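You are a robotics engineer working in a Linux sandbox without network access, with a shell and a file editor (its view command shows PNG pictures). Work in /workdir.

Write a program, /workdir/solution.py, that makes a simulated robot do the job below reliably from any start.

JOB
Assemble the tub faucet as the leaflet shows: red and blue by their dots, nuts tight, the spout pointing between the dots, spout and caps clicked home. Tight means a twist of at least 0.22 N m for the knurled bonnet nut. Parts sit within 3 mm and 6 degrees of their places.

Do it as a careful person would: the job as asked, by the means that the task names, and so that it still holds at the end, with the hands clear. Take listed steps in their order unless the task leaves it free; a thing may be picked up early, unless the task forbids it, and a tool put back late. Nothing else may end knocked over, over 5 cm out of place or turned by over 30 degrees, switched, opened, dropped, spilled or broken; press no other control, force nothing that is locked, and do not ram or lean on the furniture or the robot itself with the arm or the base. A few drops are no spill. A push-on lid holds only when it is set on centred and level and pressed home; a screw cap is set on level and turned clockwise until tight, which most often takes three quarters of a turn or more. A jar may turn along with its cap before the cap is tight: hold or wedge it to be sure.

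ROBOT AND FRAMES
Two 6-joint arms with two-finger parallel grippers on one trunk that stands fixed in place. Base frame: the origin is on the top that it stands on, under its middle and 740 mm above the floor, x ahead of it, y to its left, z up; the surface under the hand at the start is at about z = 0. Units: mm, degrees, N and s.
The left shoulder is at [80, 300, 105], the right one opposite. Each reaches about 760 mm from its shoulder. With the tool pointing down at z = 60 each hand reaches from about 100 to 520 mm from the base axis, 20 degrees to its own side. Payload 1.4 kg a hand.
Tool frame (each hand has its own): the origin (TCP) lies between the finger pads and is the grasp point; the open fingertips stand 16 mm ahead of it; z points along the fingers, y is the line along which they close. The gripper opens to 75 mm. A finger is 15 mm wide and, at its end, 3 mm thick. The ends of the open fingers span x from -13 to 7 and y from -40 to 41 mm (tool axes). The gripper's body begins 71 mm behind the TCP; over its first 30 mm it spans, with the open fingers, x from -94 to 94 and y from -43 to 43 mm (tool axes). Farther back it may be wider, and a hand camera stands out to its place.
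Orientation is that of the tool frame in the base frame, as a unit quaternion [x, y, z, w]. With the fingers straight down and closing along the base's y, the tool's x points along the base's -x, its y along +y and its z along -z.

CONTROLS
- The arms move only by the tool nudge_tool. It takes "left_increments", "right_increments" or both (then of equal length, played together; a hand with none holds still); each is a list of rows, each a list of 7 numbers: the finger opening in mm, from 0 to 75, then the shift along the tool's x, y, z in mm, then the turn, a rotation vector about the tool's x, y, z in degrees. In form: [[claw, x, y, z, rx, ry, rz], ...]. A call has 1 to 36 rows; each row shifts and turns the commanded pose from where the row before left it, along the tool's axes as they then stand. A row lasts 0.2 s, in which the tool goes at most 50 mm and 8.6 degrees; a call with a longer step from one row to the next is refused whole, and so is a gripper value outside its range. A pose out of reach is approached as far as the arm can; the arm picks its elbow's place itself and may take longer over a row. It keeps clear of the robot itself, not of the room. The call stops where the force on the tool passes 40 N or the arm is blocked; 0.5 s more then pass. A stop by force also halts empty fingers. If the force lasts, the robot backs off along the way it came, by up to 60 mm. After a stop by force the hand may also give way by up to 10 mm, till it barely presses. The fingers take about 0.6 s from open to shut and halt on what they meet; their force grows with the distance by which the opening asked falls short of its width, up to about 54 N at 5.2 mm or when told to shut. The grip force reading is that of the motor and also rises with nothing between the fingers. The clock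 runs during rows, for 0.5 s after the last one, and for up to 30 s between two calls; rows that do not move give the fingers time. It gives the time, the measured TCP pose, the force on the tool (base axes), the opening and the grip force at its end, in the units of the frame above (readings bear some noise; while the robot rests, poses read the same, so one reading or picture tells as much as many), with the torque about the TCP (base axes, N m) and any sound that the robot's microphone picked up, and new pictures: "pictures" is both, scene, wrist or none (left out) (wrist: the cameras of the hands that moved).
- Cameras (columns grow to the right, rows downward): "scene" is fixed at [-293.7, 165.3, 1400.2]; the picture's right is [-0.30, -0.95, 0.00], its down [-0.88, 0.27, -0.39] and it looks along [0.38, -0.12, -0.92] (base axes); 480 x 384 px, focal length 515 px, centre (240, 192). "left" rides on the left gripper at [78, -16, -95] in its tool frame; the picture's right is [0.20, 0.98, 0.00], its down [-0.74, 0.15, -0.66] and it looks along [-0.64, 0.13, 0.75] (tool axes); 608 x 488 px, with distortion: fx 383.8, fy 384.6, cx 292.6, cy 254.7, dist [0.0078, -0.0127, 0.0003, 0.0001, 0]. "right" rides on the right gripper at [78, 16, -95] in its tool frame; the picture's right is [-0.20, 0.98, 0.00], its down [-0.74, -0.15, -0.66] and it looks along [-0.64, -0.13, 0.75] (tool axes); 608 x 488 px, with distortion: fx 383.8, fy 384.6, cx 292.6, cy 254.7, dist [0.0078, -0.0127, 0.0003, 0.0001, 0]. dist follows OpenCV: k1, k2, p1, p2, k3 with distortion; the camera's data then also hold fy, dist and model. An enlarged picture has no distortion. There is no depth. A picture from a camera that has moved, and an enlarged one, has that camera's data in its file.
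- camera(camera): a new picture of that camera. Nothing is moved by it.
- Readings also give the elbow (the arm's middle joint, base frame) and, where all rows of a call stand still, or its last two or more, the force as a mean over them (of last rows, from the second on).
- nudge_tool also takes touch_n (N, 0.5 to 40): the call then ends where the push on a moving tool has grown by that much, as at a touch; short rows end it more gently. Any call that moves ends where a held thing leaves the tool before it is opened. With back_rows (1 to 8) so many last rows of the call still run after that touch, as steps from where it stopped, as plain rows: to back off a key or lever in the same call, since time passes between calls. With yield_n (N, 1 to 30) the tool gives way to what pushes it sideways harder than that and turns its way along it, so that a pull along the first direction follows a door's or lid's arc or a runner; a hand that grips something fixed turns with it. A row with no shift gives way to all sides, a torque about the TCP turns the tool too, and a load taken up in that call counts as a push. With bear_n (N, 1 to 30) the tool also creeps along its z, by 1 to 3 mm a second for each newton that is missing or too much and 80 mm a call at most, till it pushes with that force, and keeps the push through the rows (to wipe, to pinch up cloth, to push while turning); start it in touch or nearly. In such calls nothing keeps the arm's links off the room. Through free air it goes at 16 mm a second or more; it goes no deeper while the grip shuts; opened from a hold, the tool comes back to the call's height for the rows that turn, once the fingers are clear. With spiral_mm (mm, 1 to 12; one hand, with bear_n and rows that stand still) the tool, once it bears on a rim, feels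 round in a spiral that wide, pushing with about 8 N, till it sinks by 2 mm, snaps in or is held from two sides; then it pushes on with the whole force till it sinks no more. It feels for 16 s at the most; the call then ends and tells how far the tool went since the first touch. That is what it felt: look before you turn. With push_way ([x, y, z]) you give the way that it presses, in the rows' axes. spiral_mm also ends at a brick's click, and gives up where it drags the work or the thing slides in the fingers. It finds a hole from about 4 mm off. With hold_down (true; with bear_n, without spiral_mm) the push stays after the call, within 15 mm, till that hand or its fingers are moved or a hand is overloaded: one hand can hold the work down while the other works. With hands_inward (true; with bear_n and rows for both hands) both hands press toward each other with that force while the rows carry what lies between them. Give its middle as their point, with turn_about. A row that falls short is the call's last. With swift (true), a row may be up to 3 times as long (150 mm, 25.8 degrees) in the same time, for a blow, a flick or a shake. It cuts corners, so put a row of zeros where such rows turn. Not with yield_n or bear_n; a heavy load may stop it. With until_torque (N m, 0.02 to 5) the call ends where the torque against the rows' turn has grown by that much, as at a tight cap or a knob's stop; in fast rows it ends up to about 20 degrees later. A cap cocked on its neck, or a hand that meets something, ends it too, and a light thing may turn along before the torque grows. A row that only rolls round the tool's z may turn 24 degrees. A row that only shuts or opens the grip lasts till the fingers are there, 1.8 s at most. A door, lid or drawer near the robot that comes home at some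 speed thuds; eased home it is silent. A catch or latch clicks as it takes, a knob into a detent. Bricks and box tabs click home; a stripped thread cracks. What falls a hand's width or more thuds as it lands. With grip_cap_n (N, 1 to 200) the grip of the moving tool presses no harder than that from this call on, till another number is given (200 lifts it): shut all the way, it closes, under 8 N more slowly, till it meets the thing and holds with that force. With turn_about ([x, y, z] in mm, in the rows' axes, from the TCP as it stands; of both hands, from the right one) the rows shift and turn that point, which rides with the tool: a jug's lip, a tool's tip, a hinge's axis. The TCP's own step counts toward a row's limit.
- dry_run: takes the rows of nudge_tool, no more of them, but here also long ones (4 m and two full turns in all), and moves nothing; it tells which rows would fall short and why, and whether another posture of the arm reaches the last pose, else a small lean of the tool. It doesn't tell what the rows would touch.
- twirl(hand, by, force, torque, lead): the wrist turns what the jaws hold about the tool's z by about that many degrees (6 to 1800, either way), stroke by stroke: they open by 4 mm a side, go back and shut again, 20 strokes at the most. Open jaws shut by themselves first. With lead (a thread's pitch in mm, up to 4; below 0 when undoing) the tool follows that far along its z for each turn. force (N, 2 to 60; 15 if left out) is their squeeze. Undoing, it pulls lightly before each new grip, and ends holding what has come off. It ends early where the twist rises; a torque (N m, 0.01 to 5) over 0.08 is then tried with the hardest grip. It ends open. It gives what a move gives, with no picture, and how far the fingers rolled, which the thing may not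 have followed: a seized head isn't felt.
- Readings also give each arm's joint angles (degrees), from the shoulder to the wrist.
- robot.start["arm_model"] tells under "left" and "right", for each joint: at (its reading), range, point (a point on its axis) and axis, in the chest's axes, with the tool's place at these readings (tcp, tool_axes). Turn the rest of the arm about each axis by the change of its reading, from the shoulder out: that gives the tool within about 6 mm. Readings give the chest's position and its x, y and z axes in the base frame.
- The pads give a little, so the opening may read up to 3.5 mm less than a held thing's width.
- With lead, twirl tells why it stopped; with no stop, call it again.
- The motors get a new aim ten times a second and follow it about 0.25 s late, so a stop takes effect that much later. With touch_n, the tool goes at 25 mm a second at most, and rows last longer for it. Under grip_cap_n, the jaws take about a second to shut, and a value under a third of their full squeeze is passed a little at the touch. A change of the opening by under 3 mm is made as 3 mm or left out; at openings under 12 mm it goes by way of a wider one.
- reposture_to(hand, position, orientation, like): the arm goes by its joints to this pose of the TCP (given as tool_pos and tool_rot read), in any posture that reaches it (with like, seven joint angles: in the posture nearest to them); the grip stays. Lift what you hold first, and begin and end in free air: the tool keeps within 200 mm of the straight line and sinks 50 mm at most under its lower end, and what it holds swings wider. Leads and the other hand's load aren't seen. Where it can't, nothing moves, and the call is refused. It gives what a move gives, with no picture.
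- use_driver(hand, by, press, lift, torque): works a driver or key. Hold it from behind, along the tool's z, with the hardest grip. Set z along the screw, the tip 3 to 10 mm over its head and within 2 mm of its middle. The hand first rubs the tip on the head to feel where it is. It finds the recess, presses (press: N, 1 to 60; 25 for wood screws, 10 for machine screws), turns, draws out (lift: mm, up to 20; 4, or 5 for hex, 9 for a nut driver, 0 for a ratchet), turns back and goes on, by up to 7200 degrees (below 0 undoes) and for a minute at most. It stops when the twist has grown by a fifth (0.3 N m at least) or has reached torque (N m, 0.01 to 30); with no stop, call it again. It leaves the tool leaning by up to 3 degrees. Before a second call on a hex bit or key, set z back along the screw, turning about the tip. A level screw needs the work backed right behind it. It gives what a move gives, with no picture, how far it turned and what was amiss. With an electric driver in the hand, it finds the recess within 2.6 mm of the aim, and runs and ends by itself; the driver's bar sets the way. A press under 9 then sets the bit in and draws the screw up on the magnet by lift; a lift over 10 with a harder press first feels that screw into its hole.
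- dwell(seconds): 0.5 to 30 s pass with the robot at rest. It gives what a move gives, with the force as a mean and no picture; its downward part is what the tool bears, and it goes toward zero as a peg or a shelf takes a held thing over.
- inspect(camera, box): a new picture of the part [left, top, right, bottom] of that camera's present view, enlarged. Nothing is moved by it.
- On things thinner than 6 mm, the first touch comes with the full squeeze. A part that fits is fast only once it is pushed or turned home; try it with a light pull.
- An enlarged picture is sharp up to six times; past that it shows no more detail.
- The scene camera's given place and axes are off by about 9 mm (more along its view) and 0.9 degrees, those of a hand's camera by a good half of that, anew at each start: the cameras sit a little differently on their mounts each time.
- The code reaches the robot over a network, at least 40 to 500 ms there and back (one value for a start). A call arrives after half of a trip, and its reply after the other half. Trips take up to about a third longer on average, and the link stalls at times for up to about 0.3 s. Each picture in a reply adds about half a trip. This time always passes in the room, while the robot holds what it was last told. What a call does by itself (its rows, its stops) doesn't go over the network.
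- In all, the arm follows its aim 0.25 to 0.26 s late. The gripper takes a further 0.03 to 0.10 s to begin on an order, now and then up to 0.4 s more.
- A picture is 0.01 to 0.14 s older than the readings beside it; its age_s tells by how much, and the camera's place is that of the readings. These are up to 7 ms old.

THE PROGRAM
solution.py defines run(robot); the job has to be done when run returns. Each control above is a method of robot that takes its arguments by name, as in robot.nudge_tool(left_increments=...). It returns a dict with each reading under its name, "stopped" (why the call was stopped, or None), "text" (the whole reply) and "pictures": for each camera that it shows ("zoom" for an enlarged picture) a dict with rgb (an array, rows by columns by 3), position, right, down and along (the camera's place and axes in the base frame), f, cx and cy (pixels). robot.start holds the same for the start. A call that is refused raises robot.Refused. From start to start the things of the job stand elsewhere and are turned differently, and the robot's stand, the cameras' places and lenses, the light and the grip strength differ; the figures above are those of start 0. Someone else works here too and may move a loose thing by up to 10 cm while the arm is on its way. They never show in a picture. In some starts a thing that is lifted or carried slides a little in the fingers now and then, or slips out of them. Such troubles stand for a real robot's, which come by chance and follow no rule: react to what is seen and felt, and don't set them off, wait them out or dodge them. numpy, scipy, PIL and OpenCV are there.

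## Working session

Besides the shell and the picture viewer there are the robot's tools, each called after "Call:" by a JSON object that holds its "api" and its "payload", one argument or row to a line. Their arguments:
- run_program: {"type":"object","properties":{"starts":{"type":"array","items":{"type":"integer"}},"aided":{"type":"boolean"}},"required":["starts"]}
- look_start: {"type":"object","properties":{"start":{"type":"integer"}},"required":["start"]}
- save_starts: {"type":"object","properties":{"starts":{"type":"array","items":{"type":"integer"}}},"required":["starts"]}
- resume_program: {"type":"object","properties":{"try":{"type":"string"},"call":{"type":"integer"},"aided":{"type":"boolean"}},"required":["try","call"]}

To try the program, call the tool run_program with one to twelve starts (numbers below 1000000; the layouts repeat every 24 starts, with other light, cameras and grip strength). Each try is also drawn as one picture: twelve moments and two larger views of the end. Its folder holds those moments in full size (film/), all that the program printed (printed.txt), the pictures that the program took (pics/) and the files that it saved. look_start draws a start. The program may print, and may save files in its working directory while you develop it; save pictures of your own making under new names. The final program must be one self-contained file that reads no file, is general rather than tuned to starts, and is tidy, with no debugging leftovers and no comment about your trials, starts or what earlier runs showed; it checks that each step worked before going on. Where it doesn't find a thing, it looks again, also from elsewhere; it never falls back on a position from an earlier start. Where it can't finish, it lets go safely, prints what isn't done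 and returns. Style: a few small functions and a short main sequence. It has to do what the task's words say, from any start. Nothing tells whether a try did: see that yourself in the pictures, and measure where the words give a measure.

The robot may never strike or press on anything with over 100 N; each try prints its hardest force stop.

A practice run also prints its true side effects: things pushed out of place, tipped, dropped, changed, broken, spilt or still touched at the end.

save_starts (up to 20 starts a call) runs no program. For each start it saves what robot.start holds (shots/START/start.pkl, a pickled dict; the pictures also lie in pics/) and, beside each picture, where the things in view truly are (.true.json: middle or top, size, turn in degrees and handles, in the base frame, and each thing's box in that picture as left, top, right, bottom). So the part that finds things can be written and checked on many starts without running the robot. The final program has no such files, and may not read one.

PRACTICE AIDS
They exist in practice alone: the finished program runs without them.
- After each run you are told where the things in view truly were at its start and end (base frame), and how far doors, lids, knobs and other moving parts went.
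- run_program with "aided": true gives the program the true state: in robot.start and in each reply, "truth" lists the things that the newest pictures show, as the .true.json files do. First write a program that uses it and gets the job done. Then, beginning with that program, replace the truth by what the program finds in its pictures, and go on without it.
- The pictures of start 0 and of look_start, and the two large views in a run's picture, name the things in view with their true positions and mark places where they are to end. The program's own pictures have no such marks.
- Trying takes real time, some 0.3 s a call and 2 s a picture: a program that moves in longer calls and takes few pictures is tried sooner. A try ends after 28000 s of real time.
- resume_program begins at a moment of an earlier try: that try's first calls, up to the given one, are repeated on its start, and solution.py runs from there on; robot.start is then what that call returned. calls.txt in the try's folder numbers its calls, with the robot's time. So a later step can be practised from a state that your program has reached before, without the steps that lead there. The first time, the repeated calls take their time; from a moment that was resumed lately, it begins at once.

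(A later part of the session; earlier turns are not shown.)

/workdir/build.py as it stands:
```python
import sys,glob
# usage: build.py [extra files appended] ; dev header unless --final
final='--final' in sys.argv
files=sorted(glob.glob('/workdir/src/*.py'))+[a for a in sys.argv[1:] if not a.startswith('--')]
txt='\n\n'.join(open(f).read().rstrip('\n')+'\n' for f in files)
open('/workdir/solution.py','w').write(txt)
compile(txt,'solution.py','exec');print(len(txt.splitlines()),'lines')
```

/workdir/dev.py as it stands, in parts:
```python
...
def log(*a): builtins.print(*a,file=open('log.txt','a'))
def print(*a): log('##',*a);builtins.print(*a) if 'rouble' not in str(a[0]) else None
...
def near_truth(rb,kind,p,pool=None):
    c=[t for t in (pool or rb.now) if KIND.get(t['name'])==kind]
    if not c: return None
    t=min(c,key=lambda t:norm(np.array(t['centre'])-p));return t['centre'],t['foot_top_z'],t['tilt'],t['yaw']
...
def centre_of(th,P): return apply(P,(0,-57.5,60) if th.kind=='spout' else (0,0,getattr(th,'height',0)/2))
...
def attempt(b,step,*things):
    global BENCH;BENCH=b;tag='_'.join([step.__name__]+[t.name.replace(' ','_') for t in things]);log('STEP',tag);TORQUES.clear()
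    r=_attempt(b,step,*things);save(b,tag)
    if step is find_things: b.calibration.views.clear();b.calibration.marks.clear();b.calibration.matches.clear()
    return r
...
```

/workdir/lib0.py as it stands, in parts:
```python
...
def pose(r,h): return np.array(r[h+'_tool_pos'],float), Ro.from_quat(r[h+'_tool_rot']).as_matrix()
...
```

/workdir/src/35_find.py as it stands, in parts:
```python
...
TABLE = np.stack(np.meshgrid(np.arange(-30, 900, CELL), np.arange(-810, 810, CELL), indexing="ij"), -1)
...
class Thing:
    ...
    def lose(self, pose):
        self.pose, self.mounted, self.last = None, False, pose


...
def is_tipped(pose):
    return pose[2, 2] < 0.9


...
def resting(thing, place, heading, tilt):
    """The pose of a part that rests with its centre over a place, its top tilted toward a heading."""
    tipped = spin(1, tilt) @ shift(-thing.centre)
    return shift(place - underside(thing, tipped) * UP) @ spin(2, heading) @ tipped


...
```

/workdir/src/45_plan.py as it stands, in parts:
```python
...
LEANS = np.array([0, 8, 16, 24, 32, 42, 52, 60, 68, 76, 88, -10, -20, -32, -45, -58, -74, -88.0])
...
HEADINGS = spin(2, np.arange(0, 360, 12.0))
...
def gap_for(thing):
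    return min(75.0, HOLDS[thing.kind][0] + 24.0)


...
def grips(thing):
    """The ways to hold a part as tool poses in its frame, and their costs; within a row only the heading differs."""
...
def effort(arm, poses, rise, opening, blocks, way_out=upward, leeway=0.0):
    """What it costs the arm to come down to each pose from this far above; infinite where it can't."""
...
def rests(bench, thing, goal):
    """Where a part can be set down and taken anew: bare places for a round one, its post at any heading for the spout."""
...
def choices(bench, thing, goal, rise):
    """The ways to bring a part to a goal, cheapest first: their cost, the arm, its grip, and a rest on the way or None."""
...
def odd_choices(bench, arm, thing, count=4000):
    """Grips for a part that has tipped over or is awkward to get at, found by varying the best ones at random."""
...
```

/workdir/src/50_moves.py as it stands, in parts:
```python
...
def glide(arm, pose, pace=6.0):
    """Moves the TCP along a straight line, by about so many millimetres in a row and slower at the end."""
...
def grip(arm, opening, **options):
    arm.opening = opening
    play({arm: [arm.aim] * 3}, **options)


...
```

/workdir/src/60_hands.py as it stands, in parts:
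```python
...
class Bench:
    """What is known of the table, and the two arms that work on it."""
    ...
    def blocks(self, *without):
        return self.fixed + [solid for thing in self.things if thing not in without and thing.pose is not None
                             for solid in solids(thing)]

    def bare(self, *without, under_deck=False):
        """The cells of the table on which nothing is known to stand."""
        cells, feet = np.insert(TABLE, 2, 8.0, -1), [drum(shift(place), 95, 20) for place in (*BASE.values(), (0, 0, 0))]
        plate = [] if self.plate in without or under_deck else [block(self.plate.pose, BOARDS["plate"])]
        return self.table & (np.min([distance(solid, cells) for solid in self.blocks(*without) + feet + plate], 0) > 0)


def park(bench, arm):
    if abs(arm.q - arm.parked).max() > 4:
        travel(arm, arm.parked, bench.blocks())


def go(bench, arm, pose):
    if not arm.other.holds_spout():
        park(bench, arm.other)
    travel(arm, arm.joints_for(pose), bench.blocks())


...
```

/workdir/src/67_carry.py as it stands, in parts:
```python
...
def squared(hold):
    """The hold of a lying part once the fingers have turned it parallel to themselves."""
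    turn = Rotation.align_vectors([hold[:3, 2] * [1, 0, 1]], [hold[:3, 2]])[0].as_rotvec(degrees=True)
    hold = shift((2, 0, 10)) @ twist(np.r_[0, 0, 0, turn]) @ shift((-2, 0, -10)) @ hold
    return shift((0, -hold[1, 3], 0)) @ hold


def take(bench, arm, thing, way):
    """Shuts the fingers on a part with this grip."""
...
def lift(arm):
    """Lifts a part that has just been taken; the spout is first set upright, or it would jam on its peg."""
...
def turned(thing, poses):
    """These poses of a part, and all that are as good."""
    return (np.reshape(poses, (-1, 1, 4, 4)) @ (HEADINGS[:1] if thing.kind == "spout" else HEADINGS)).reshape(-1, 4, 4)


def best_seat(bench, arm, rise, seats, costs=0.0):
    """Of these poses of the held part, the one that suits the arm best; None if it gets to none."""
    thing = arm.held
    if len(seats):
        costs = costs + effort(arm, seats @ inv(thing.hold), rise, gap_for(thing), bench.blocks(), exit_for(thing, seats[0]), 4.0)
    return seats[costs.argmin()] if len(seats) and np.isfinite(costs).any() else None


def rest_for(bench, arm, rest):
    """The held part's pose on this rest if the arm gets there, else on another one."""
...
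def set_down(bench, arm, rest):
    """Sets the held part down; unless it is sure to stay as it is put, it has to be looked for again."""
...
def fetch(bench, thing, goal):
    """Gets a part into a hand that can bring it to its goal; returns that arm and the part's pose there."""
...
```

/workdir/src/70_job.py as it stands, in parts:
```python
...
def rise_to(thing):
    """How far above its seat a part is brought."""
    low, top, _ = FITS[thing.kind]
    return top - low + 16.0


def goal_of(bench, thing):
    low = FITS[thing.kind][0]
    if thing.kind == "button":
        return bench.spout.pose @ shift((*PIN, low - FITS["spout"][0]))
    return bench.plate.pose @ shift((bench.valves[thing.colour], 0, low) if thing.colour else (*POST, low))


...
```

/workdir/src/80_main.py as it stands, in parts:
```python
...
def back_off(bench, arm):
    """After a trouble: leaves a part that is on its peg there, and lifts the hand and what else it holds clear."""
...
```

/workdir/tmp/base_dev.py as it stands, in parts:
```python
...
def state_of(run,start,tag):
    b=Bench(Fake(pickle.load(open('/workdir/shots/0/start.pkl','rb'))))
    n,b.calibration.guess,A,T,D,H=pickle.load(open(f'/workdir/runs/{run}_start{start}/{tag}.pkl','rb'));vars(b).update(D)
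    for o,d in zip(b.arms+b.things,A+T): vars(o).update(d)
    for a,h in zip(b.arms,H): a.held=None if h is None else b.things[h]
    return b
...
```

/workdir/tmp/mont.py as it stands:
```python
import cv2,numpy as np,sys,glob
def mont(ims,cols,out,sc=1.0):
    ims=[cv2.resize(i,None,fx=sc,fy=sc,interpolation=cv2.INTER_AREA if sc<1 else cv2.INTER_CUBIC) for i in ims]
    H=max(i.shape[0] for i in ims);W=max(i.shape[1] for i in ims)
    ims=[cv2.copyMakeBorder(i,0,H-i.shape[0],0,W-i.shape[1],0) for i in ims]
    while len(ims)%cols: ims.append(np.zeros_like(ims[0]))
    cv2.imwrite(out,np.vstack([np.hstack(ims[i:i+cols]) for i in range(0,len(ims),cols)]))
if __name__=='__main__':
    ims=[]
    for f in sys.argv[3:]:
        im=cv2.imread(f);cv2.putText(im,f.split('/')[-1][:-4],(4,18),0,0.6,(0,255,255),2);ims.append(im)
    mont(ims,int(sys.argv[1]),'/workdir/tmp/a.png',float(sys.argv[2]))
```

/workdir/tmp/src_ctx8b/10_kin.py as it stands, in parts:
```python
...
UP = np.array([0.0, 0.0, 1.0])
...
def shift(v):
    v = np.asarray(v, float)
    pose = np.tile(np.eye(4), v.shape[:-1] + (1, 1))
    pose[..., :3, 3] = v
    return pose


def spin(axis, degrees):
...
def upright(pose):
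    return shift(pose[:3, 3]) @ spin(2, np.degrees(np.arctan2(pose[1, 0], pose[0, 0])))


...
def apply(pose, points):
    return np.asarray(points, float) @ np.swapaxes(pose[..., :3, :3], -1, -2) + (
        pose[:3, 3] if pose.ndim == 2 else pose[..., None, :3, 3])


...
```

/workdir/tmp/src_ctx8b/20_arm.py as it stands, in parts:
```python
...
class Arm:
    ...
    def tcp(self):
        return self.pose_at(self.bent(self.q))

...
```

```bash
cd /workdir && cat tmp/t.py | head -30; cat > tmp/g1.py <<'E'
exec(open('/workdir/tmp/base_dev.py').read())
def tilt_of(P): return round(float(np.degrees(np.arccos(np.clip(P[2,2],-1,1)))))
b=state_of('030',42,'put_on_blue_cover')
for a in b.arms: a.q=a.aim=a.parked
rng=np.random.default_rng(int(sys.argv[1]))
free=np.argwhere(ndimage.binary_erosion(b.bare(),iterations=9)&(abs(TABLE[...,1])<380)&(TABLE[...,0]>150)&(TABLE[...,0]<500))
for k,tilts in((6,(45,70,90,114,146,180)),(8,(90,180)),(12,(90,180)),(2,(90,180)),(4,(90,180)),(0,(90,))):
    th=b.parts[k];old=th.pose,th.mounted;th.mounted=False
    for tilt in tilts:
        place=np.r_[TABLE[tuple(rng.choice(free))],0];th.pose=resting(th,place,rng.uniform(0,360),tilt);goal=goal_of(b,th) if k!=12 else b.plate.pose@shift((0,-57,169));line=f'{th.kind} {tilt} {place[:2]}: ';t0=time.time()
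        for leg in range(5):
            C=[] if is_tipped(th.pose) else choices(b,th,goal,rise_to(th))
            if not C or C[0][0]>22: C=sorted(C+[o for a in b.arms for o in odd_choices(b,a,th)],key=lambda o:o[0])
            if not C: line+='NOGRIP';break
            c,a,way,rest=C[0];line+=f'{a.hand[0]} c{c:.0f} off{180-tilt_of(way)} tool{180-tilt_of(th.pose@way)} '
            hold=inv(way);th.hold=squared(hold) if is_tipped(th.pose) else hold;sus=is_tipped(th.pose) and k>1;th.pose=None;a.held=th
            seat=best_seat(b,a,rise_to(th),turned(th,goal))
            if rest is None and seat is not None and not sus: line+='GOAL';a.held=None;break
            try: seat=rest_for(b,a,rest)
            except Trouble: line+='NOREST';a.held=None;break
            a.held=None;t=tilt_of(seat);line+=f'>rest{t} | '
            th.pose=seat if t==0 else shift(seat[:3,3]*[1,1,0]) if t<40 else resting(th,apply(seat,th.centre)*[1,1,0],np.degrees(np.arctan2(seat[1,2],seat[0,2])),90)
        print(line,round(time.time()-t0),flush=True)
    th.pose,th.mounted=old
E
(timeout 560 python3 tmp/g1.py 0 > tmp/o0.txt 2>&1 &  timeout 560 python3 tmp/g1.py 1 > tmp/o1.txt 2>&1; wait); cat tmp/o0.txt tmp/o1.txt
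```

```text
exec(open('/workdir/tmp/base_dev.py').read())
def stock(s):
    c,spots,_=calibrated(s);b=Bench(c.arms[0].robot);b.arms=c.arms;b.arms[0].other,b.arms[1].other=b.arms[::-1];b.calibration=c;take_stock(b,c.views,spots);return b
if __name__=='__main__':
  for s in map(int,sys.argv[1:]):
    t0=time.time();b=stock(s);truth=all_truth(s);line=f'{s}: '
    for th in b.things:
        if th.kind=='spout': continue
        if th.pose is None: line+=f'{th.kind[:3]} NONE ';continue
        c=apply(th.pose,(0,0,getattr(th,'height',0)/2));e=min([norm((c-t['centre'])[:2]) for t in truth if KIND.get(t['name'])==th.kind]+[999])
        line+=f"{th.kind[:3]} {th.rated:.2f}/{e:.0f} "+(str(c[:2].round()) if e>6 else '')
    fp={}
    for th in b.loose():
        if th.colour=='blue' and th.kind not in('cap','cartridge'): continue
        S=sightings(th,hue_shares(b.calibration.views,th.level),b.calibration.views,b.bare(*b.loose()))
        fp[th.kind]=max([fp.get(th.kind,0)]+[r for r,p in S if min([norm((apply(p,(0,0,th.height/2))-t['centre'])[:2]) for t in truth if KIND.get(t['name'])==th.kind]+[99])>15])
    line+='FP '+' '.join(f'{x:.2f}' for x in fp.values())
    print(line.replace(' 0.',' .'),round(time.time()-t0));continue
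    t=[t for t in truth if t['name']=='leaflet'][0];F=inv(b.fixed[-1][0])@shift((0,-30,-155));e=step_between(true_pose(t)@shift((0,-97,0))@spin(0,-30),F)
    print(line.replace('0.','.'),np.round(dot_redness(b.plate.pose,b.calibration.views),1),'leaf',e.round(),(b.fixed[-1][1][0]*2).round(),round(time.time()-t0))
knob 45 [453. -75.]: r c10 off44 tool2 >rest0 | l c1 off16 tool16 GOAL 8
knob 70 [ 342. -360.]: r c13 off53 tool17 >rest8 | r c1 off16 tool16 GOAL 8
knob 90 [174. 156.]: r c14 off50 tool40 >rest16 | r c1 off16 tool16 GOAL 7
knob 114 [156. 207.]: r c23 off62 tool52 >rest24 | r c1 off16 tool16 GOAL 7
knob 146 [279. 159.]: r c40 off99 tool47 >rest90 | r c15 off54 tool37 >rest16 | r c1 off16 tool16 GOAL 15
knob 180 [327. 225.]: r c55 off129 tool51 >rest90 | r c14 off50 tool40 >rest0 | r c1 off16 tool16 GOAL 12
cap 90 [303. 351.]: l c24 off74 tool17 >rest90 | l c16 off57 tool33 >rest24 | r c1 off16 tool16 GOAL 15
cap 180 [480. -81.]: l c56 off132 tool48 >rest98 | l c15 off53 tool37 >rest8 | l c1 off16 tool16 GOAL 17
button 90 [240. 165.]: l c19 off64 tool26 >rest16 | l c3 off32 tool32 GOAL 9
button 180 [ 456. -189.]: l c56 off132 tool48 >rest98 | r c16 off51 tool39 >rest16 | r c1 off16 tool16 GOAL 15
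nut 90 [ 453. -258.]: r c24 off75 tool23 >rest24 | r c7 off16 tool16 GOAL 7
nut 180 [195. 159.]: r c56 off132 tool48 >rest90 | r c14 off51 tool39 >rest0 | l c7 off16 tool16 GOAL 12
cover 90 [ 177. -231.]: l c17 off56 tool40 >rest16 | r c1 off16 tool16 GOAL 9
cover 180 [219. 336.]: r c55 off127 tool53 >rest90 | r c14 off50 tool40 >rest0 | l c1 off16 tool16 GOAL 12
cartridge 90 [153.  96.]: r c15 off51 tool39 GOAL 9
knob 45 [264. 225.]: l c10 off45 tool0 >rest0 | l c1 off16 tool16 GOAL 6
knob 70 [282. 243.]: l c12 off50 tool22 >rest16 | r c1 off16 tool16 GOAL 8
knob 90 [444. -66.]: l c16 off57 tool34 >rest24 | r c1 off16 tool16 GOAL 9
knob 114 [483.  93.]: l c22 off61 tool53 >rest24 | r c1 off16 tool16 GOAL 11
knob 146 [ 216. -285.]: l c40 off96 tool56 >rest90 | l c14 off50 tool40 >rest16 | r c1 off16 tool16 GOAL 15
knob 180 [ 447. -270.]: r c56 off129 tool51 >rest90 | r c14 off50 tool40 >rest0 | r c1 off16 tool16 GOAL 10
cap 90 [177.  90.]: r c16 off57 tool33 >rest24 | r c1 off16 tool16 GOAL 8
cap 180 [ 162. -222.]: l c56 off132 tool48 >rest98 | l c15 off53 tool37 >rest8 | l c1 off16 tool16 GOAL 18
button 90 [441. 111.]: r c14 off50 tool40 >rest16 | r c1 off16 tool16 GOAL 11
button 180 [ 228. -282.]: l c56 off132 tool48 >rest98 | r c16 off51 tool39 >rest16 | r c1 off16 tool16 GOAL 17
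nut 90 [ 186. -150.]: l c16 off56 tool34 >rest16 | r c7 off16 tool16 GOAL 10
nut 180 [255. 225.]: r c56 off132 tool48 >rest90 | r c14 off51 tool39 >rest0 | l c7 off16 tool16 GOAL 14
cover 90 [ 471. -198.]: l c15 off48 tool44 >rest8 | r c1 off16 tool16 GOAL 10
cover 180 [201.  36.]: l c56 off127 tool53 >rest90 | r c14 off50 tool41 >rest8 | r c1 off16 tool16 GOAL 21
cartridge 90 [171.  69.]: r c15 off50 tool40 GOAL 9
```

```bash
cd /workdir && cat > exp_recover.py <<'E'
_goal_of=goal_of
def goal_of(b,th): return b.plate.pose@shift((0,-57,169)) if th.kind=='button' else _goal_of(b,th)
def tumble(b,th,rng,on_deck):
    poses,_=grips(th);E=np.array([effort(a,th.pose@poses,50,gap_for(th),b.blocks(),slanting) for a in b.arms])+(abs(LEANS)[:,None]/4*(1 if on_deck else -1) if th.kind!='cartridge' else 0)
    h,r,k=np.unravel_index(E.argmin(),E.shape);a=b.arms[h];park(b,a.other);take(b,a,th,poses[r,k]);lift(a)
    if on_deck:
        spots=b.plate.pose@shift([(x+rng.uniform(-25,25),rng.uniform(-25,25),147) for x in(-115,115)]);P=(spots[:,None]@HEADINGS).reshape(-1,4,4)@inv(th.hold);e=effort(a,P,20,75,b.blocks())
    else:
        want=rng.uniform(65,150);lam=np.clip(LEANS[r]-np.sign(LEANS[r])*want,-100,100);spots=rests(b,th,None)
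        for z in range(30,150,10):
            P=(shift(z*UP)@spots[:,None]@HEADINGS@spin(1,180-lam)).reshape(-1,4,4);e=effort(a,P,20,75,b.blocks())
            if e.min()<8: break
    go(b,a,shift(20*UP)@P[e.argmin()]);glide(a,P[e.argmin()]);was=a.tcp()@th.hold;at=centre_of(th,was);grip(a,75.);a.held=None;th.lose(upright(was));glide(a,shift(20*UP)@a.tcp())
    b.robot.camera(camera='scene');log('DROP',th.kind,'from',at,tilt_of(was),'->',near_truth(b.robot,th.kind,at))
def recover(b,th):
    arm,seat=fetch(b,th,goal_of(b,th));log('RECOVERED',th.name);set_down(b,arm,None)
def _run(robot):
    b=Bench(robot);attempt(b,find_things);s=int(os.getcwd().split('start')[-1]) if 'start' in os.getcwd() else int(abs(b.plate.pose[0,3])*10);rng=np.random.default_rng(s)
    for k,deck_ in [((6,0),(12,1),(8,0),(2,0)),((12,0),(7,1),(4,0),(9,1)),((9,0),(7,0),(0,1),(10,1))][s%3]:
        try: tumble(b,b.parts[k],rng,deck_)
        except (Trouble,robot.Refused,TypeError) as e:
            log('## tumble',e)
            for a in b.arms:
                with contextlib.suppress(Trouble): back_off(b,a)
        if not attempt(b,recover,b.parts[k]):
            for a in b.arms: grip(a,75.);a.held=None
    attempt(b,retire)
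E
python3 build.py dev.py exp_recover.py
```

```text
2222 lines
```

Call:
{"api": "run_program", "payload": {
  "starts": [3,7,11,12,13,20],
  "aided": true
}}

```text
start 3: the program ran to its end; ended at 1083 s after 399 calls; force stops 0; side effects: none; picture: runs/032_start3/film.png
truly, at the start (base frame, mm): faucet deck plate middle [330.0, 0.0, 43.0], turned -90.0 degrees; valve cover middle [484.0, -262.0, 21.0], turned 39.0 degrees; crystal knob middle [187.0, -170.0, 18.0], turned 117.0 degrees; valve cartridge middle [546.0, 341.0, 41.0], turned 9.0 degrees; valve cover middle [377.0, -239.0, 21.0], turned -168.0 degrees; crystal knob middle [226.0, 37.0, 18.0], turned 52.0 degrees; spout flange middle [459.0, 18.0, 6.0], turned -121.0 degrees; index cap middle [381.0, -426.0, 7.0], turned -72.0 degrees; knurled bonnet nut middle [249.0, -338.0, 11.0], turned -70.0 degrees; index cap middle [343.0, -334.0, 7.0], turned 123.0 degrees; arched spout middle [372.0, 330.0, 80.0], turned -90.0 degrees; diverter button middle [58.0, 95.0, 9.0], turned 144.0 degrees; spout holder middle [373.0, 330.0, 44.0], turned -90.0 degrees; leaflet middle [627.0, 71.0, 133.0], turned -85.0 degrees
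truly, at the end (base frame, mm): faucet deck plate middle [330.0, 0.0, 43.0], turned -90.0 degrees; valve cartridge middle [187.0, 414.0, 41.0], turned 148.0 degrees; crystal knob middle [149.0, 120.0, 18.0], turned -66.0 degrees; valve cartridge middle [546.0, 341.0, 41.0], turned 9.0 degrees; valve cover middle [377.0, -239.0, 21.0], turned -168.0 degrees; crystal knob middle [226.0, 37.0, 18.0], turned 52.0 degrees; spout flange middle [459.0, 18.0, 6.0], turned -121.0 degrees; knurled bonnet nut middle [157.0, -241.0, 11.0], turned 70.0 degrees; knurled bonnet nut middle [130.0, 0.0, 11.0], turned 168.0 degrees; index cap middle [343.0, -334.0, 7.0], turned 123.0 degrees; arched spout middle [372.0, 330.0, 80.0], turned -90.0 degrees; diverter button middle [190.0, -156.0, 9.0], turned 180.0 degrees; spout holder middle [373.0, 330.0, 44.0], turned -90.0 degrees

start 7: the program ran to its end; ended at 1225 s after 438 calls; force stops 0; side effects: none; picture: runs/032_start7/film.png
truly, at the start (base frame, mm): faucet deck plate middle [305.0, 210.0, 43.0], turned -89.0 degrees; valve cartridge middle [192.0, 208.0, 41.0], turned -2.0 degrees; valve cover middle [66.0, 143.0, 21.0], turned 3.0 degrees; crystal knob middle [432.0, 140.0, 18.0], turned 79.0 degrees; valve cartridge middle [410.0, 250.0, 41.0], turned -58.0 degrees; valve cover middle [468.0, -278.0, 21.0], turned -169.0 degrees; crystal knob middle [258.0, -159.0, 18.0], turned 126.0 degrees; knurled bonnet nut middle [165.0, 11.0, 11.0], turned 1.0 degrees; index cap middle [273.0, -92.0, 7.0], turned 164.0 degrees; knurled bonnet nut middle [392.0, -180.0, 11.0], turned -138.0 degrees; index cap middle [444.0, -30.0, 7.0], turned -111.0 degrees; arched spout middle [409.0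, 526.0, 80.0], turned -99.0 degrees; diverter button middle [143.0, 95.0, 9.0], turned -1.0 degrees; spout holder middle [409.0, 526.0, 44.0], turned -99.0 degrees; leaflet middle [612.0, 132.0, 133.0], turned -93.0 degrees
truly, at the end (base frame, mm): faucet deck plate middle [305.0, 210.0, 43.0], turned -89.0 degrees; valve cartridge middle [192.0, 208.0, 41.0], turned -2.0 degrees; valve cover middle [187.0, 97.0, 25.0], turned 135.0 degrees; crystal knob middle [209.0, -56.0, 18.0], turned 32.0 degrees; valve cartridge middle [410.0, 250.0, 41.0], turned -58.0 degrees; valve cover middle [427.0, 338.0, 21.0], turned -45.0 degrees; spout flange middle [624.0, -164.0, 6.0], turned -20.0 degrees; knurled bonnet nut middle [165.0, 11.0, 11.0], turned 1.0 degrees; knurled bonnet nut middle [392.0, -180.0, 11.0], turned -138.0 degrees; index cap middle [429.0, -58.0, 7.0], turned 33.0 degrees; arched spout middle [409.0, 526.0, 80.0], turned -99.0 degrees; spout holder middle [409.0, 526.0, 44.0], turned -99.0 degrees

start 11: the program ran to its end; ended at 1001 s after 524 calls; force stops 0; side effects: none; picture: runs/032_start11/film.png
truly, at the start (base frame, mm): faucet deck plate middle [283.0, 33.0, 43.0], turned 144.0 degrees; valve cartridge middle [499.0, 180.0, 41.0], turned -99.0 degrees; valve cover middle [189.0, -443.0, 21.0], turned -98.0 degrees; crystal knob middle [424.0, -497.0, 18.0], turned 73.0 degrees; valve cartridge middle [538.0, 473.0, 41.0], turned 33.0 degrees; valve cover middle [365.0, -234.0, 21.0], turned -170.0 degrees; crystal knob middle [139.0, -220.0, 18.0], turned 21.0 degrees; spout flange middle [253.0, -351.0, 6.0], turned -96.0 degrees; knurled bonnet nut middle [274.0, -224.0, 11.0], turned 93.0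 degrees; index cap middle [269.0, -451.0, 7.0], turned -61.0 degrees; knurled bonnet nut middle [430.0, -389.0, 11.0], turned 10.0 degrees; index cap middle [315.0, -296.0, 7.0], turned -154.0 degrees; arched spout middle [374.0, 328.0, 80.0], turned -83.0 degrees; spout holder middle [374.0, 328.0, 44.0], turned -83.0 degrees; leaflet middle [639.0, 29.0, 133.0], turned -88.0 degrees
truly, at the end (base frame, mm): faucet deck plate middle [283.0, 33.0, 43.0], turned 144.0 degrees; valve cartridge middle [430.0, 99.0, 41.0], turned 54.0 degrees; valve cover middle [189.0, -443.0, 21.0], turned -98.0 degrees; crystal knob middle [269.0, -121.0, 18.0], turned -37.0 degrees; valve cartridge middle [538.0, 473.0, 41.0], turned 33.0 degrees; valve cover middle [365.0, -234.0, 21.0], turned -170.0 degrees; crystal knob middle [139.0, -220.0, 18.0], turned 21.0 degrees; spout flange middle [348.0, -438.0, 6.0], turned -120.0 degrees; knurled bonnet nut middle [274.0, -224.0, 11.0], turned 93.0 degrees; index cap middle [269.0, -451.0, 7.0], turned -61.0 degrees; knurled bonnet nut middle [430.0, -389.0, 11.0], turned 10.0 degrees; arched spout middle [374.0, 328.0, 80.0], turned -83.0 degrees; spout holder middle [374.0, 328.0, 44.0], turned -83.0 degrees

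start 12: the program ran to its end; ended at 941 s after 391 calls; force stops 0; side effects: none; picture: runs/032_start12/film.png
truly, at the start (base frame, mm): faucet deck plate middle [320.0, 218.0, 43.0], turned -93.0 degrees; valve cartridge middle [418.0, 285.0, 41.0], turned -35.0 degrees; valve cover middle [438.0, 144.0, 21.0], turned 88.0 degrees; crystal knob middle [134.0, 95.0, 18.0], turned 179.0 degrees; valve cartridge middle [456.0, 401.0, 41.0], turned 42.0 degrees; valve cover middle [549.0, -103.0, 21.0], turned -159.0 degrees; crystal knob middle [392.0, -187.0, 18.0], turned -26.0 degrees; spout flange middle [548.0, -214.0, 6.0], turned 42.0 degrees; knurled bonnet nut middle [279.0, -93.0, 11.0], turned -115.0 degrees; arched spout middle [375.0, 567.0, 80.0], turned -98.0 degrees; leaflet middle [604.0, 201.0, 133.0], turned -86.0 degrees; spout holder middle [375.0, 567.0, 44.0], turned -98.0 degrees
truly, at the end (base frame, mm): faucet deck plate middle [320.0, 218.0, 43.0], turned -93.0 degrees; valve cartridge middle [418.0, 285.0, 41.0], turned -35.0 degrees; valve cover middle [438.0, 144.0, 21.0], turned 88.0 degrees; crystal knob middle [167.0, -76.0, 18.0], turned -144.0 degrees; valve cartridge middle [456.0, 401.0, 41.0], turned 42.0 degrees; valve cover middle [549.0, -103.0, 21.0], turned -159.0 degrees; knurled bonnet nut middle [279.0, -93.0, 11.0], turned -115.0 degrees; knurled bonnet nut middle [129.0, 43.0, 11.0], turned -32.0 degrees; arched spout middle [375.0, 567.0, 80.0], turned -98.0 degrees; spout holder middle [375.0, 567.0, 44.0], turned -98.0 degrees

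start 13: the program ran to its end; ended at 433 s after 189 calls; force stops 0; side effects: none; picture: runs/032_start13/film.png
truly, at the start (base frame, mm): faucet deck plate middle [290.0, 274.0, 43.0], turned -44.0 degrees; valve cover middle [524.0, -49.0, 21.0], turned -174.0 degrees; crystal knob middle [322.0, -99.0, 18.0], turned 9.0 degrees; valve cover middle [94.0, -99.0, 21.0], turned 165.0 degrees; crystal knob middle [215.0, -14.0, 18.0], turned -75.0 degrees; spout flange middle [427.0, 6.0, 6.0], turned -12.0 degrees; knurled bonnet nut middle [283.0, 63.0, 11.0], turned 60.0 degrees; index cap middle [152.0, -12.0, 7.0], turned -84.0 degrees; knurled bonnet nut middle [412.0, -78.0, 11.0], turned -111.0 degrees; index cap middle [217.0, 67.0, 7.0], turned -108.0 degrees; arched spout middle [372.0, 630.0, 80.0], turned -90.0 degrees; leaflet middle [632.0, 416.0, 133.0], turned -96.0 degrees; spout holder middle [373.0, 630.0, 44.0], turned -90.0 degrees
truly, at the end (base frame, mm): faucet deck plate middle [290.0, 274.0, 43.0], turned -44.0 degrees; valve cartridge middle [216.0, 482.0, 41.0], turned -29.0 degrees; valve cover middle [524.0, -49.0, 21.0], turned -174.0 degrees; crystal knob middle [322.0, -99.0, 18.0], turned 9.0 degrees; valve cartridge middle [491.0, 697.0, 41.0], turned 88.0 degrees; valve cover middle [189.0, -101.0, 21.0], turned -112.0 degrees; crystal knob middle [171.0, 139.0, 18.0], turned -63.0 degrees; spout flange middle [427.0, 6.0, 6.0], turned -12.0 degrees; knurled bonnet nut middle [283.0, 63.0, 11.0], turned 60.0 degrees; index cap middle [152.0, -12.0, 7.0], turned -84.0 degrees; knurled bonnet nut middle [412.0, -78.0, 11.0], turned -111.0 degrees; index cap middle [186.0, 62.0, 7.0], turned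 -120.0 degrees; arched spout middle [372.0, 630.0, 80.0], turned -90.0 degrees; diverter button middle [351.0, -239.0, 9.0], turned 30.0 degrees; spout holder middle [373.0, 630.0, 44.0], turned -90.0 degrees

start 20: the program ran to its end; ended at 2075 s after 677 calls; force stops 0; side effects: none; picture: runs/032_start20/film.png
truly, at the start (base frame, mm): faucet deck plate middle [336.0, -165.0, 43.0], turned -96.0 degrees; valve cartridge middle [372.0, 258.0, 41.0], turned -165.0 degrees; valve cover middle [476.0, -359.0, 21.0], turned 126.0 degrees; crystal knob middle [317.0, -577.0, 18.0], turned -86.0 degrees; valve cartridge middle [103.0, -141.0, 41.0], turned 10.0 degrees; valve cover middle [606.0, -512.0, 21.0], turned 14.0 degrees; crystal knob middle [350.0, -697.0, 18.0], turned 48.0 degrees; spout flange middle [345.0, -425.0, 6.0], turned 156.0 degrees; knurled bonnet nut middle [180.0, -334.0, 11.0], turned -107.0 degrees; index cap middle [143.0, -607.0, 7.0], turned -111.0 degrees; knurled bonnet nut middle [389.0, -568.0, 11.0], turned 176.0 degrees; arched spout middle [372.0, 130.0, 80.0], turned -90.0 degrees; diverter button middle [224.0, -196.0, 9.0], turned -19.0 degrees; spout holder middle [373.0, 130.0, 44.0], turned -90.0 degrees
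truly, at the end (base frame, mm): faucet deck plate middle [336.0, -165.0, 43.0], turned -96.0 degrees; valve cartridge middle [190.0, -99.0, 41.0], turned 130.0 degrees; valve cover middle [476.0, -359.0, 21.0], turned 126.0 degrees; crystal knob middle [163.0, -448.0, 18.0], turned 75.0 degrees; valve cartridge middle [103.0, -141.0, 41.0], turned 10.0 degrees; valve cover middle [606.0, -512.0, 21.0], turned 14.0 degrees; crystal knob middle [350.0, -697.0, 18.0], turned 48.0 degrees; spout flange middle [308.0, -438.0, 6.0], turned 156.0 degrees; knurled bonnet nut middle [180.0, -334.0, 11.0], turned -107.0 degrees; index cap middle [143.0, -607.0, 7.0], turned -111.0 degrees; knurled bonnet nut middle [389.0, -568.0, 11.0], turned 176.0 degrees; index cap middle [149.0, -20.0, 7.0], turned -121.0 degrees; arched spout middle [372.0, 130.0, 80.0], turned -90.0 degrees; diverter button middle [224.0, -196.0, 9.0], turned -19.0 degrees; spout holder middle [373.0, 130.0, 44.0], turned -90.0 degrees
```

```bash
cd /workdir; for s in 3 7 11 12 13 20; do echo "== $s"; grep -h "##\|DROP\|RECOVERED\|examine\|  rest \|Trace\|Error\|SAVED" runs/032_start$s/log.txt | sed 's/  */ /g; s/\[ /[/g; s/ \]/]/g; s/array//g' | cut -c1-150 | uniq -c; done
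```

```text
== 3
      1 SAVED find_things 45 t 141.2 cpu 17 MB 282
      1 DROP knob from [142.2 -59.5 24.8] 72.6 -> ([141.0, -67.0, 23.0], [-13.0, 59.0], 69, -121.0)
      1  examine 0.29 (([142.3, -67.8, 23.6]), 70.0) truth ([141.0, -67.0, 23.0], [-13.0, 59.0], 69, -121.0)
      1  rest [150. 120. 0.] tilt 0.0 tool 48.400000000000006
      1  examine 0.3 (([151.1, 122.3, 17.9]), 0.0) truth ([151.0, 122.0, 18.0], [0.0, 36.0], 0, -58.0)
      1 RECOVERED red knob
      1  rest [150. 120. 0.] tilt 0.0 tool 10.800000000000011
      1 SAVED recover_red_knob 151 t 423.9 cpu 43 MB 444
      1 ## tumble a place is out of the right arm's reach
      1  rest [190. -100. 0.] tilt 0.0 tool 1.0
      1 RECOVERED button
      1  rest [190. -160. 0.] tilt 0.0 tool 15.5
      1 SAVED recover_button 194 t 518.7 cpu 45 MB 444
      1 DROP cap from [240.6 -44.5 53.] 101.9 -> ([251.0, -60.0, 9.0], [-4.0, 21.0], 88, -24.0)
      1  examine 0.46 (([252.5, -60.1, 9.6]), 90.0) truth ([251.0, -60.0, 9.0], [-4.0, 21.0], 88, -24.0)
      7 ## trouble: no hand gets hold of the red cap
      1 SAVED recover_red_cap 252 t 716.2 cpu 94 MB 452
      1 DROP nut from [187.8 286.8 70.2] 105.7 -> ([196.0, 262.0, 11.0], [0.0, 22.0], 180, -80.0)
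      1  examine 0.61 (([197.1, 261.9, 10.4]), 180.0) truth ([196.0, 262.0, 11.0], [0.0, 22.0], 180, -80.0)
      1  rest [304.5 -449.5 19.7] tilt 90.0 tool 38.099999999999994
      1  examine 0.59 (([305.3, -439.6, 19.7]), 90.0) truth ([305.0, -439.0, 20.0], [-3.0, 43.0], 90, 150.0)
      1  rest [188.9 218.9 2.7] tilt 8.0 tool 44.19999999999999
      1  examine 0.68 (([191.4, 222.3, 11.7]), 0.0) truth ([190.0, 223.0, 11.0], [0.0, 22.0], 0, -149.0)
      1 RECOVERED red nut
      1  rest [130. 0. 0.] tilt 0.0 tool 9.599999999999994
      1 SAVED recover_red_nut 398 t 1074.9 cpu 124 MB 452
      1 SAVED retire 399 t 1082.7 cpu 125 MB 452
== 7
      1 SAVED find_things 51 t 172.0 cpu 18 MB 285
      1 DROP button from [326.4 -28.5 78.9] 118.1 -> ([316.0, -2.0, 9.0], [0.0, 17.0], 0, -168.0)
      1  examine 0.67 (([316.4, -2.4, 8.4]), 0.0) truth ([316.0, -2.0, 9.0], [0.0, 17.0], 0, -168.0)
      1 RECOVERED button
      1  rest [130. -100. 0.] tilt 0.0 tool 15.5
      1 SAVED recover_button 100 t 307.3 cpu 23 MB 285
      1 ## tumble a place is out of the left arm's reach
      1 RECOVERED blue knob
      1  rest [210. -60. 0.] tilt 0.0 tool 0.6999999999999886
      1 SAVED recover_blue_knob 124 t 358.3 cpu 25 MB 285
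      1 DROP cover from [326. -31.4 99.6] 138.5 -> ([334.0, -55.0, 21.0], [0.0, 41.0], 180, -147.0)
      1  examine 0.39 (([333.1, -54.8, 20.9]), 180.0) truth ([334.0, -55.0, 21.0], [0.0, 41.0], 180, -147.0)
      1  rest [175.6 85.6 29.1] tilt 98.0 tool 28.30000000000001
      1  examine 0.2 None truth ([187.0, 97.0, 25.0], [-7.0, 57.0], 93, 135.0)
      1  examine 0.21 None truth ([187.0, 97.0, 25.0], [-7.0, 57.0], 93, 135.0)
      1  examine 0.09 None truth ([187.0, 97.0, 25.0], [-7.0, 57.0], 93, 135.0)
      1  examine 0.5 (([468.1, -278.2, 19.8]), 0.0) truth ([468.0, -278.0, 21.0], [0.0, 41.0], 0, -169.0)
      1  rest [330. -40. 0.] tilt 0.0 tool 0.9000000000000057
      1 RECOVERED red cover
      1  rest [430. 340. 0.] tilt 0.0 tool 7.800000000000011
      1 SAVED recover_red_cover 391 t 1120.7 cpu 80 MB 440
      1 ## tumble a place is out of the right arm's reach
      1  rest [330. -400. 0.] tilt 0.0 tool 1.0
      1 RECOVERED blue cap
      1  rest [430. -60. 0.] tilt 0.0 tool 24.30000000000001
      1 SAVED recover_blue_cap 437 t 1218.0 cpu 82 MB 440
      1 SAVED retire 438 t 1224.5 cpu 82 MB 440
== 11
      1 SAVED find_things 57 t 182.1 cpu 17 MB 287
      1 DROP cap from [182. -139.3 18.7] 75.7 -> ([209.0, -138.0, 7.0], [0.0, 14.0], 180, 44.0)
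      1  examine 0.77 (([210. , -138.2, 9.]), 180.0) truth ([209.0, -138.0, 7.0], [0.0, 14.0], 180, 44.0)
      1  rest [136. -116.5 10.3] tilt 98.0 tool 34.400000000000006
      1  examine 0.58 (([131. , -122. , 10.7]), 90.0) truth ([131.0, -121.0, 9.0], [-4.0, 21.0], 88, 118.0)
      1  rest [313.5 -146.1 9.] tilt 90.0 tool 18.19999999999999
      1  examine 0.64 (([311.3, -142.3, 9.3]), 90.0) truth ([311.0, -142.0, 9.0], [-4.0, 21.0], 88, 29.0)
      1  rest [207.2 -40.7 3.6] tilt 24.0 tool 30.0
      1  examine 0.82 (([209.3, -40.8, 7.7]), 0.0) truth ([208.0, -40.0, 7.0], [0.0, 14.0], 0, -97.0)
      1 RECOVERED blue cap
      1  rest [190. -140. 0.] tilt 0.0 tool 7.199999999999989
      1 SAVED recover_blue_cap 379 t 654.8 cpu 56 MB 438
      1 DROP knob from [352.5 -335.1 67.2] 107.1 -> ([354.0, -286.0, 18.0], [0.0, 36.0], 0, -16.0)
      1  examine 0.27 (([354.3, -287.6, 18.9]), 0.0) truth ([354.0, -286.0, 18.0], [0.0, 36.0], 0, -16.0)
      1 RECOVERED blue knob
      1  rest [270. -120. 0.] tilt 0.0 tool 14.900000000000006
      1 SAVED recover_blue_knob 443 t 804.6 cpu 65 MB 438
      1 DROP cartridge from [383.5 -13.3 183.7] 0.5 -> ([477.0, 127.0, 11.0], [-4.0, 26.0], 90, -175.0)
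      1 RECOVERED red cartridge
      1  rest [430. 100. 0.] tilt 0.0 tool 50.0
      1 SAVED recover_red_cartridge 497 t 948.7 cpu 76 MB 438
      1 ## tumble a place is out of the right arm's reach
      1 RECOVERED flange
      1  rest [350. -440. 0.] tilt 0.0 tool 1.4000000000000057
      1 SAVED recover_flange 523 t 997.1 cpu 78 MB 438
      1 SAVED retire 524 t 1001.1 cpu 78 MB 438
== 12
      1 SAVED find_things 47 t 140.1 cpu 16 MB 280
      1 DROP knob from [125.2 -118.7 26.1] 84.9 -> ([124.0, -133.0, 22.0], [-10.0, 54.0], 90, 78.0)
      1  examine 0.2 (([125.7, -132.2, 24.1]), 90.0) truth ([124.0, -133.0, 22.0], [-10.0, 54.0], 90, 78.0)
      1  rest [130. 97.5 1.9] tilt 8.0 tool 45.19999999999999
      1  examine 0.3 (([130.4, 103.2, 18.]), 0.0) truth ([129.0, 103.0, 18.0], [0.0, 36.0], 0, -146.0)
      1 RECOVERED red knob
      1  rest [170. -80. 0.] tilt 0.0 tool 7.199999999999989
      1 SAVED recover_red_knob 148 t 386.8 cpu 41 MB 414
      1 ## tumble the button is no longer where it was
      1  examine 0.76 (([230.3, 214.1, 8.2]), 0.0) truth ([230.0, 213.0, 9.0], [0.0, 17.0], 0, 88.0)
      1 RECOVERED button
      1  rest [430. 0. 0.] tilt 0.0 tool 16.5
      1 SAVED recover_button 195 t 486.5 cpu 45 MB 414
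      1 ## tumble a place is out of the left arm's reach
      1 RECOVERED red cap
      1  rest [230. -20. 0.] tilt 0.0 tool 41.69999999999999
      1 SAVED recover_red_cap 215 t 527.3 cpu 47 MB 414
      1 DROP nut from [120.2 99.4 28.8] 80.7 -> ([124.0, 108.0, 20.0], [-6.0, 46.0], 90, -105.0)
      1  examine 0.38 (([125. , 108.3, 18.4]), 90.0) truth ([124.0, 108.0, 20.0], [-6.0, 46.0], 90, -105.0)
      1  rest [190. 440. 0.] tilt 0.0 tool 36.599999999999994
      1  examine 0.62 (([185. , 448. , 10.3]), 180.0) truth ([189.0, 438.0, 21.0], [1.0, 41.0], 157, 24.0)
      1  rest [182.3 -172.3 22.2] tilt 98.0 tool 44.400000000000006
      1  examine 0.55 (([193.2, -173.1, 22.4]), 90.0) truth ([193.0, -174.0, 20.0], [-2.0, 42.0], 90, -136.0)
      1  rest [170. 140. 0.] tilt 0.0 tool 46.400000000000006
      1  examine 0.7 (([172.5, 146.1, 11.4]), 0.0) truth ([172.0, 146.0, 11.0], [0.0, 22.0], 0, -10.0)
      1 RECOVERED red nut
      1  rest [130. 40. 0.] tilt 0.0 tool 9.900000000000006
      1 SAVED recover_red_nut 390 t 934.3 cpu 81 MB 415
      1 SAVED retire 391 t 940.9 cpu 81 MB 415
== 13
      1 SAVED find_things 47 t 160.6 cpu 16 MB 278
      1 ## tumble a place is out of the left arm's reach
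      1 RECOVERED button
      1  rest [350. -240. 0.] tilt 0.0 tool 42.19999999999999
      1 SAVED recover_button 75 t 223.6 cpu 17 MB 278
      1 ## tumble a place is out of the left arm's reach
      1  rest [170. 140. 0.] tilt 0.0 tool 0.5999999999999943
      1 RECOVERED blue knob
      1  rest [170. 140. 0.] tilt 0.0 tool 19.900000000000006
      1 SAVED recover_blue_knob 115 t 293.7 cpu 20 MB 278
      1 ## tumble a place is out of the left arm's reach
      1 RECOVERED red cover
      1  rest [190. -100. 0.] tilt 0.0 tool 46.099999999999994
      1 SAVED recover_red_cover 140 t 347.2 cpu 22 MB 278
      1 ## tumble a place is out of the left arm's reach
      1  rest [250. -20. 0.] tilt 0.0 tool 0.19999999999998863
      1 RECOVERED blue cap
      1  rest [190. 60. 0.] tilt 0.0 tool 16.0
      1 SAVED recover_blue_cap 188 t 427.2 cpu 24 MB 278
      1 SAVED retire 189 t 433.0 cpu 24 MB 278
== 20
      1 SAVED find_things 47 t 175.0 cpu 18 MB 282
      1 DROP cap from [176.5 -432.8 29.7] 88.5 -> ([166.0, -437.0, 7.0], [0.0, 14.0], 180, -80.0)
      1  examine 0.78 (([168.5, -441. , 6.8]), 180.0) truth ([166.0, -437.0, 7.0], [0.0, 14.0], 180, -80.0)
      1  rest [211.8 33.3 10.3] tilt 98.0 tool 45.69999999999999
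      1  examine 0.61 (([215.4, 36.3, 8.2]), 90.0) truth ([215.0, 37.0, 9.0], [-4.0, 22.0], 90, -165.0)
      1 ## trouble: the blue cap is no longer where it was
      1  examine 0.7 (([264.2, -4.7, 6.]), 180.0) truth ([264.0, -4.0, 7.0], [0.0, 14.0], 180, -124.0)
      1  rest [368.2 366.7 10.3] tilt 98.0 tool 34.5
      1  examine 0.54 (([375.2, 366.7, 7.8]), 90.0) truth ([376.0, 366.0, 9.0], [-4.0, 21.0], 88, 8.0)
      1  rest [151.9 40. 2.4] tilt 16.0 tool 33.19999999999999
      1  examine 0.8 (([160.3, 39.1, 6.9]), 0.0) truth ([161.0, 40.0, 7.0], [0.0, 14.0], 0, -115.0)
      1 RECOVERED blue cap
      1  rest [150. -20. 0.] tilt 0.0 tool 7.900000000000006
      1 SAVED recover_blue_cap 260 t 817.4 cpu 65 MB 435
      1 DROP knob from [233.8 -438.2 55.8] 102.8 -> ([234.0, -435.0, 23.0], [-10.0, 56.0], 104, 99.0)
      1  examine 0.2 (([236.4, -437.8, 22.8]), 70.0) truth ([234.0, -435.0, 23.0], [-10.0, 56.0], 104, 99.0)
      1  rest [190. 180. 0.] tilt 0.0 tool 49.900000000000006
      1  examine 0.24 (([191.5, 183.5, 16.5]), 180.0) truth ([193.0, 185.0, 19.0], [-2.0, 40.0], 174, 96.0)
      1  rest [214.4 -11. 22.5] tilt 90.0 tool 38.5
      1  examine 0.24 (([222.6, -29.9, 21.7]), 90.0) truth ([222.0, -29.0, 22.0], [-6.0, 49.0], 90, 57.0)
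      1  rest [166.3 -446.3 5.4] tilt 24.0 tool 34.0
      1  examine 0.24 (([164.9, -450.6, 17.3]), 0.0) truth ([163.0, -448.0, 18.0], [0.0, 36.0], 0, 75.0)
      1 ## trouble: the blue knob is no longer where it was
      1  examine 0.23 (([164.8, -450.8, 17.2]), 0.0) truth ([163.0, -448.0, 18.0], [0.0, 36.0], 0, 75.0)
      1 ## trouble: the blue knob is no longer where it was
      1  examine 0.23 (([164.6, -450.4, 16.8]), 0.0) truth ([163.0, -448.0, 18.0], [0.0, 36.0], 0, 75.0)
      1 ## trouble: the blue knob is no longer where it was
      1  examine 0.23 (([165.2, -450.6, 17.6]), 0.0) truth ([163.0, -448.0, 18.0], [0.0, 36.0], 0, 75.0)
      1 ## trouble: the blue knob is no longer where it was
      1  examine 0.23 (([165. , -450.5, 17.3]), 0.0) truth ([163.0, -448.0, 18.0], [0.0, 36.0], 0, 75.0)
      1 ## trouble: the blue knob is no longer where it was
      1  examine 0.24 (([164.1, -450.9, 17.9]), 0.0) truth ([163.0, -448.0, 18.0], [0.0, 36.0], 0, 75.0)
      1 ## trouble: the blue knob is no longer where it was
      1  examine 0.23 (([165.5, -450.8, 17.6]), 0.0) truth ([163.0, -448.0, 18.0], [0.0, 36.0], 0, 75.0)
      1 ## trouble: the blue knob is no longer where it was
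      1 SAVED recover_blue_knob 607 t 1909.1 cpu 165 MB 435
      1 ## tumble a place is out of the left arm's reach
      1  rest [330. 400. 0.] tilt 0.0 tool 0.5
      1 RECOVERED red cartridge
      1  rest [190. -100. 0.] tilt 0.0 tool 16.19999999999999
      1 SAVED recover_red_cartridge 651 t 2012.3 cpu 169 MB 435
      1 ## tumble a place is out of the right arm's reach
      1 RECOVERED flange
      1  rest [310. -440. 0.] tilt 0.0 tool 0.9000000000000057
      1 SAVED recover_flange 676 t 2070.1 cpu 171 MB 435
      1 SAVED retire 677 t 2074.8 cpu 171 MB 435
```

```bash
cd /workdir && grep -n "settle" runs/032_start20/log.txt | tail -12 | cut -c1-150; ls runs/032_start20/views | grep rest_knob; cat tmp/v1.py; python3 tmp/v1.py $(ls runs/032_start20/views/*rest_knob* | tail -4 | head -2)
```

```text
104:  [338] settle 0.36 moved [ 0.1 -0.7  1.6] 0.7 err [-1.4 -2.1 -1. ] yaw 78.9 96.0
118:  [378] settle 0.27 moved [-1.  -0.3 -0.1] 0.0 err [-0.3 -1.1 -0.4] yaw -34.3 57.0
132:  [422] settle 0.31 moved [-1.8  0.9 -0.3] -0.0 err [ 0.1 -1.7 -1.1] yaw -100.0 75.0
143:  [451] settle 0.30 moved [-2.5  0.7 -0.4] 0.0 err [-0.7 -2.1 -1.1] yaw -179.7 75.0
154:  [480] settle 0.29 moved [-1.8  1.2 -0.3] -0.0 err [-0.3 -1.2 -1.5] yaw 140.5 75.0
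166:  [518] settle 0.28 moved [-2.6  0.9 -0.5] -0.0 err [-0.4 -1.7 -0.9] yaw 139.9 75.0
177:  [547] settle 0.30 moved [-2.4  0.6 -0.4] 0.0 err [-0.4 -1.9 -1. ] yaw 1.1 75.0
188:  [576] settle 0.28 moved [-1.4  1.5 -0.6] -0.0 err [-0.2 -1.3 -0.7] yaw 138.1 75.0
199:  [604] settle 0.30 moved [-2.9  1.7 -0.5] -0.0 err [-0.4 -1.1 -0.8] yaw -21.5 75.0
202:  [612] settle 0.58 moved [ 1.5  0.4 -0.6] 0.0 err [-0.3  1.  -2.3] yaw 0.0 -165.0
210:  [631] settle 0.62 moved [-0.2 -0.1 -0.9] 0.0 err [-0.4  2.  -1.4] yaw 36.0 -129.0
217:  [654] settle 0.40 moved [-2.1 -0.5 -0.5] 0.0 err [ 1.4 -1.4 -1.3] yaw 0.0 156.0
0263_rest_knob.pkl
0299_rest_knob.pkl
0338_rest_knob.pkl
0378_rest_knob.pkl
0422_rest_knob.pkl
0451_rest_knob.pkl
0480_rest_knob.pkl
0518_rest_knob.pkl
0547_rest_knob.pkl
0576_rest_knob.pkl
0604_rest_knob.pkl
exec(open('/workdir/tmp/base_dev.py').read())
ims=[]
for f in sys.argv[1:]:
    v=V2(f);v.room[:]=True;im=draw(v,SHAPES[v.kind],v.part) if hasattr(v,'part') else v.rgb[...,::-1].copy();cv2.putText(im,f.split('runs/')[-1].replace('views/',''),(5,15),0,.5,(255,255,255),2);ims.append(im)
while len(ims)%3: ims.append(ims[0]*0)
cv2.imwrite('/workdir/tmp/a.png',cv2.resize(np.vstack([np.hstack(ims[k:k+3]) for k in range(0,len(ims),3)]),None,fx=.8,fy=.8,interpolation=cv2.INTER_AREA))
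```

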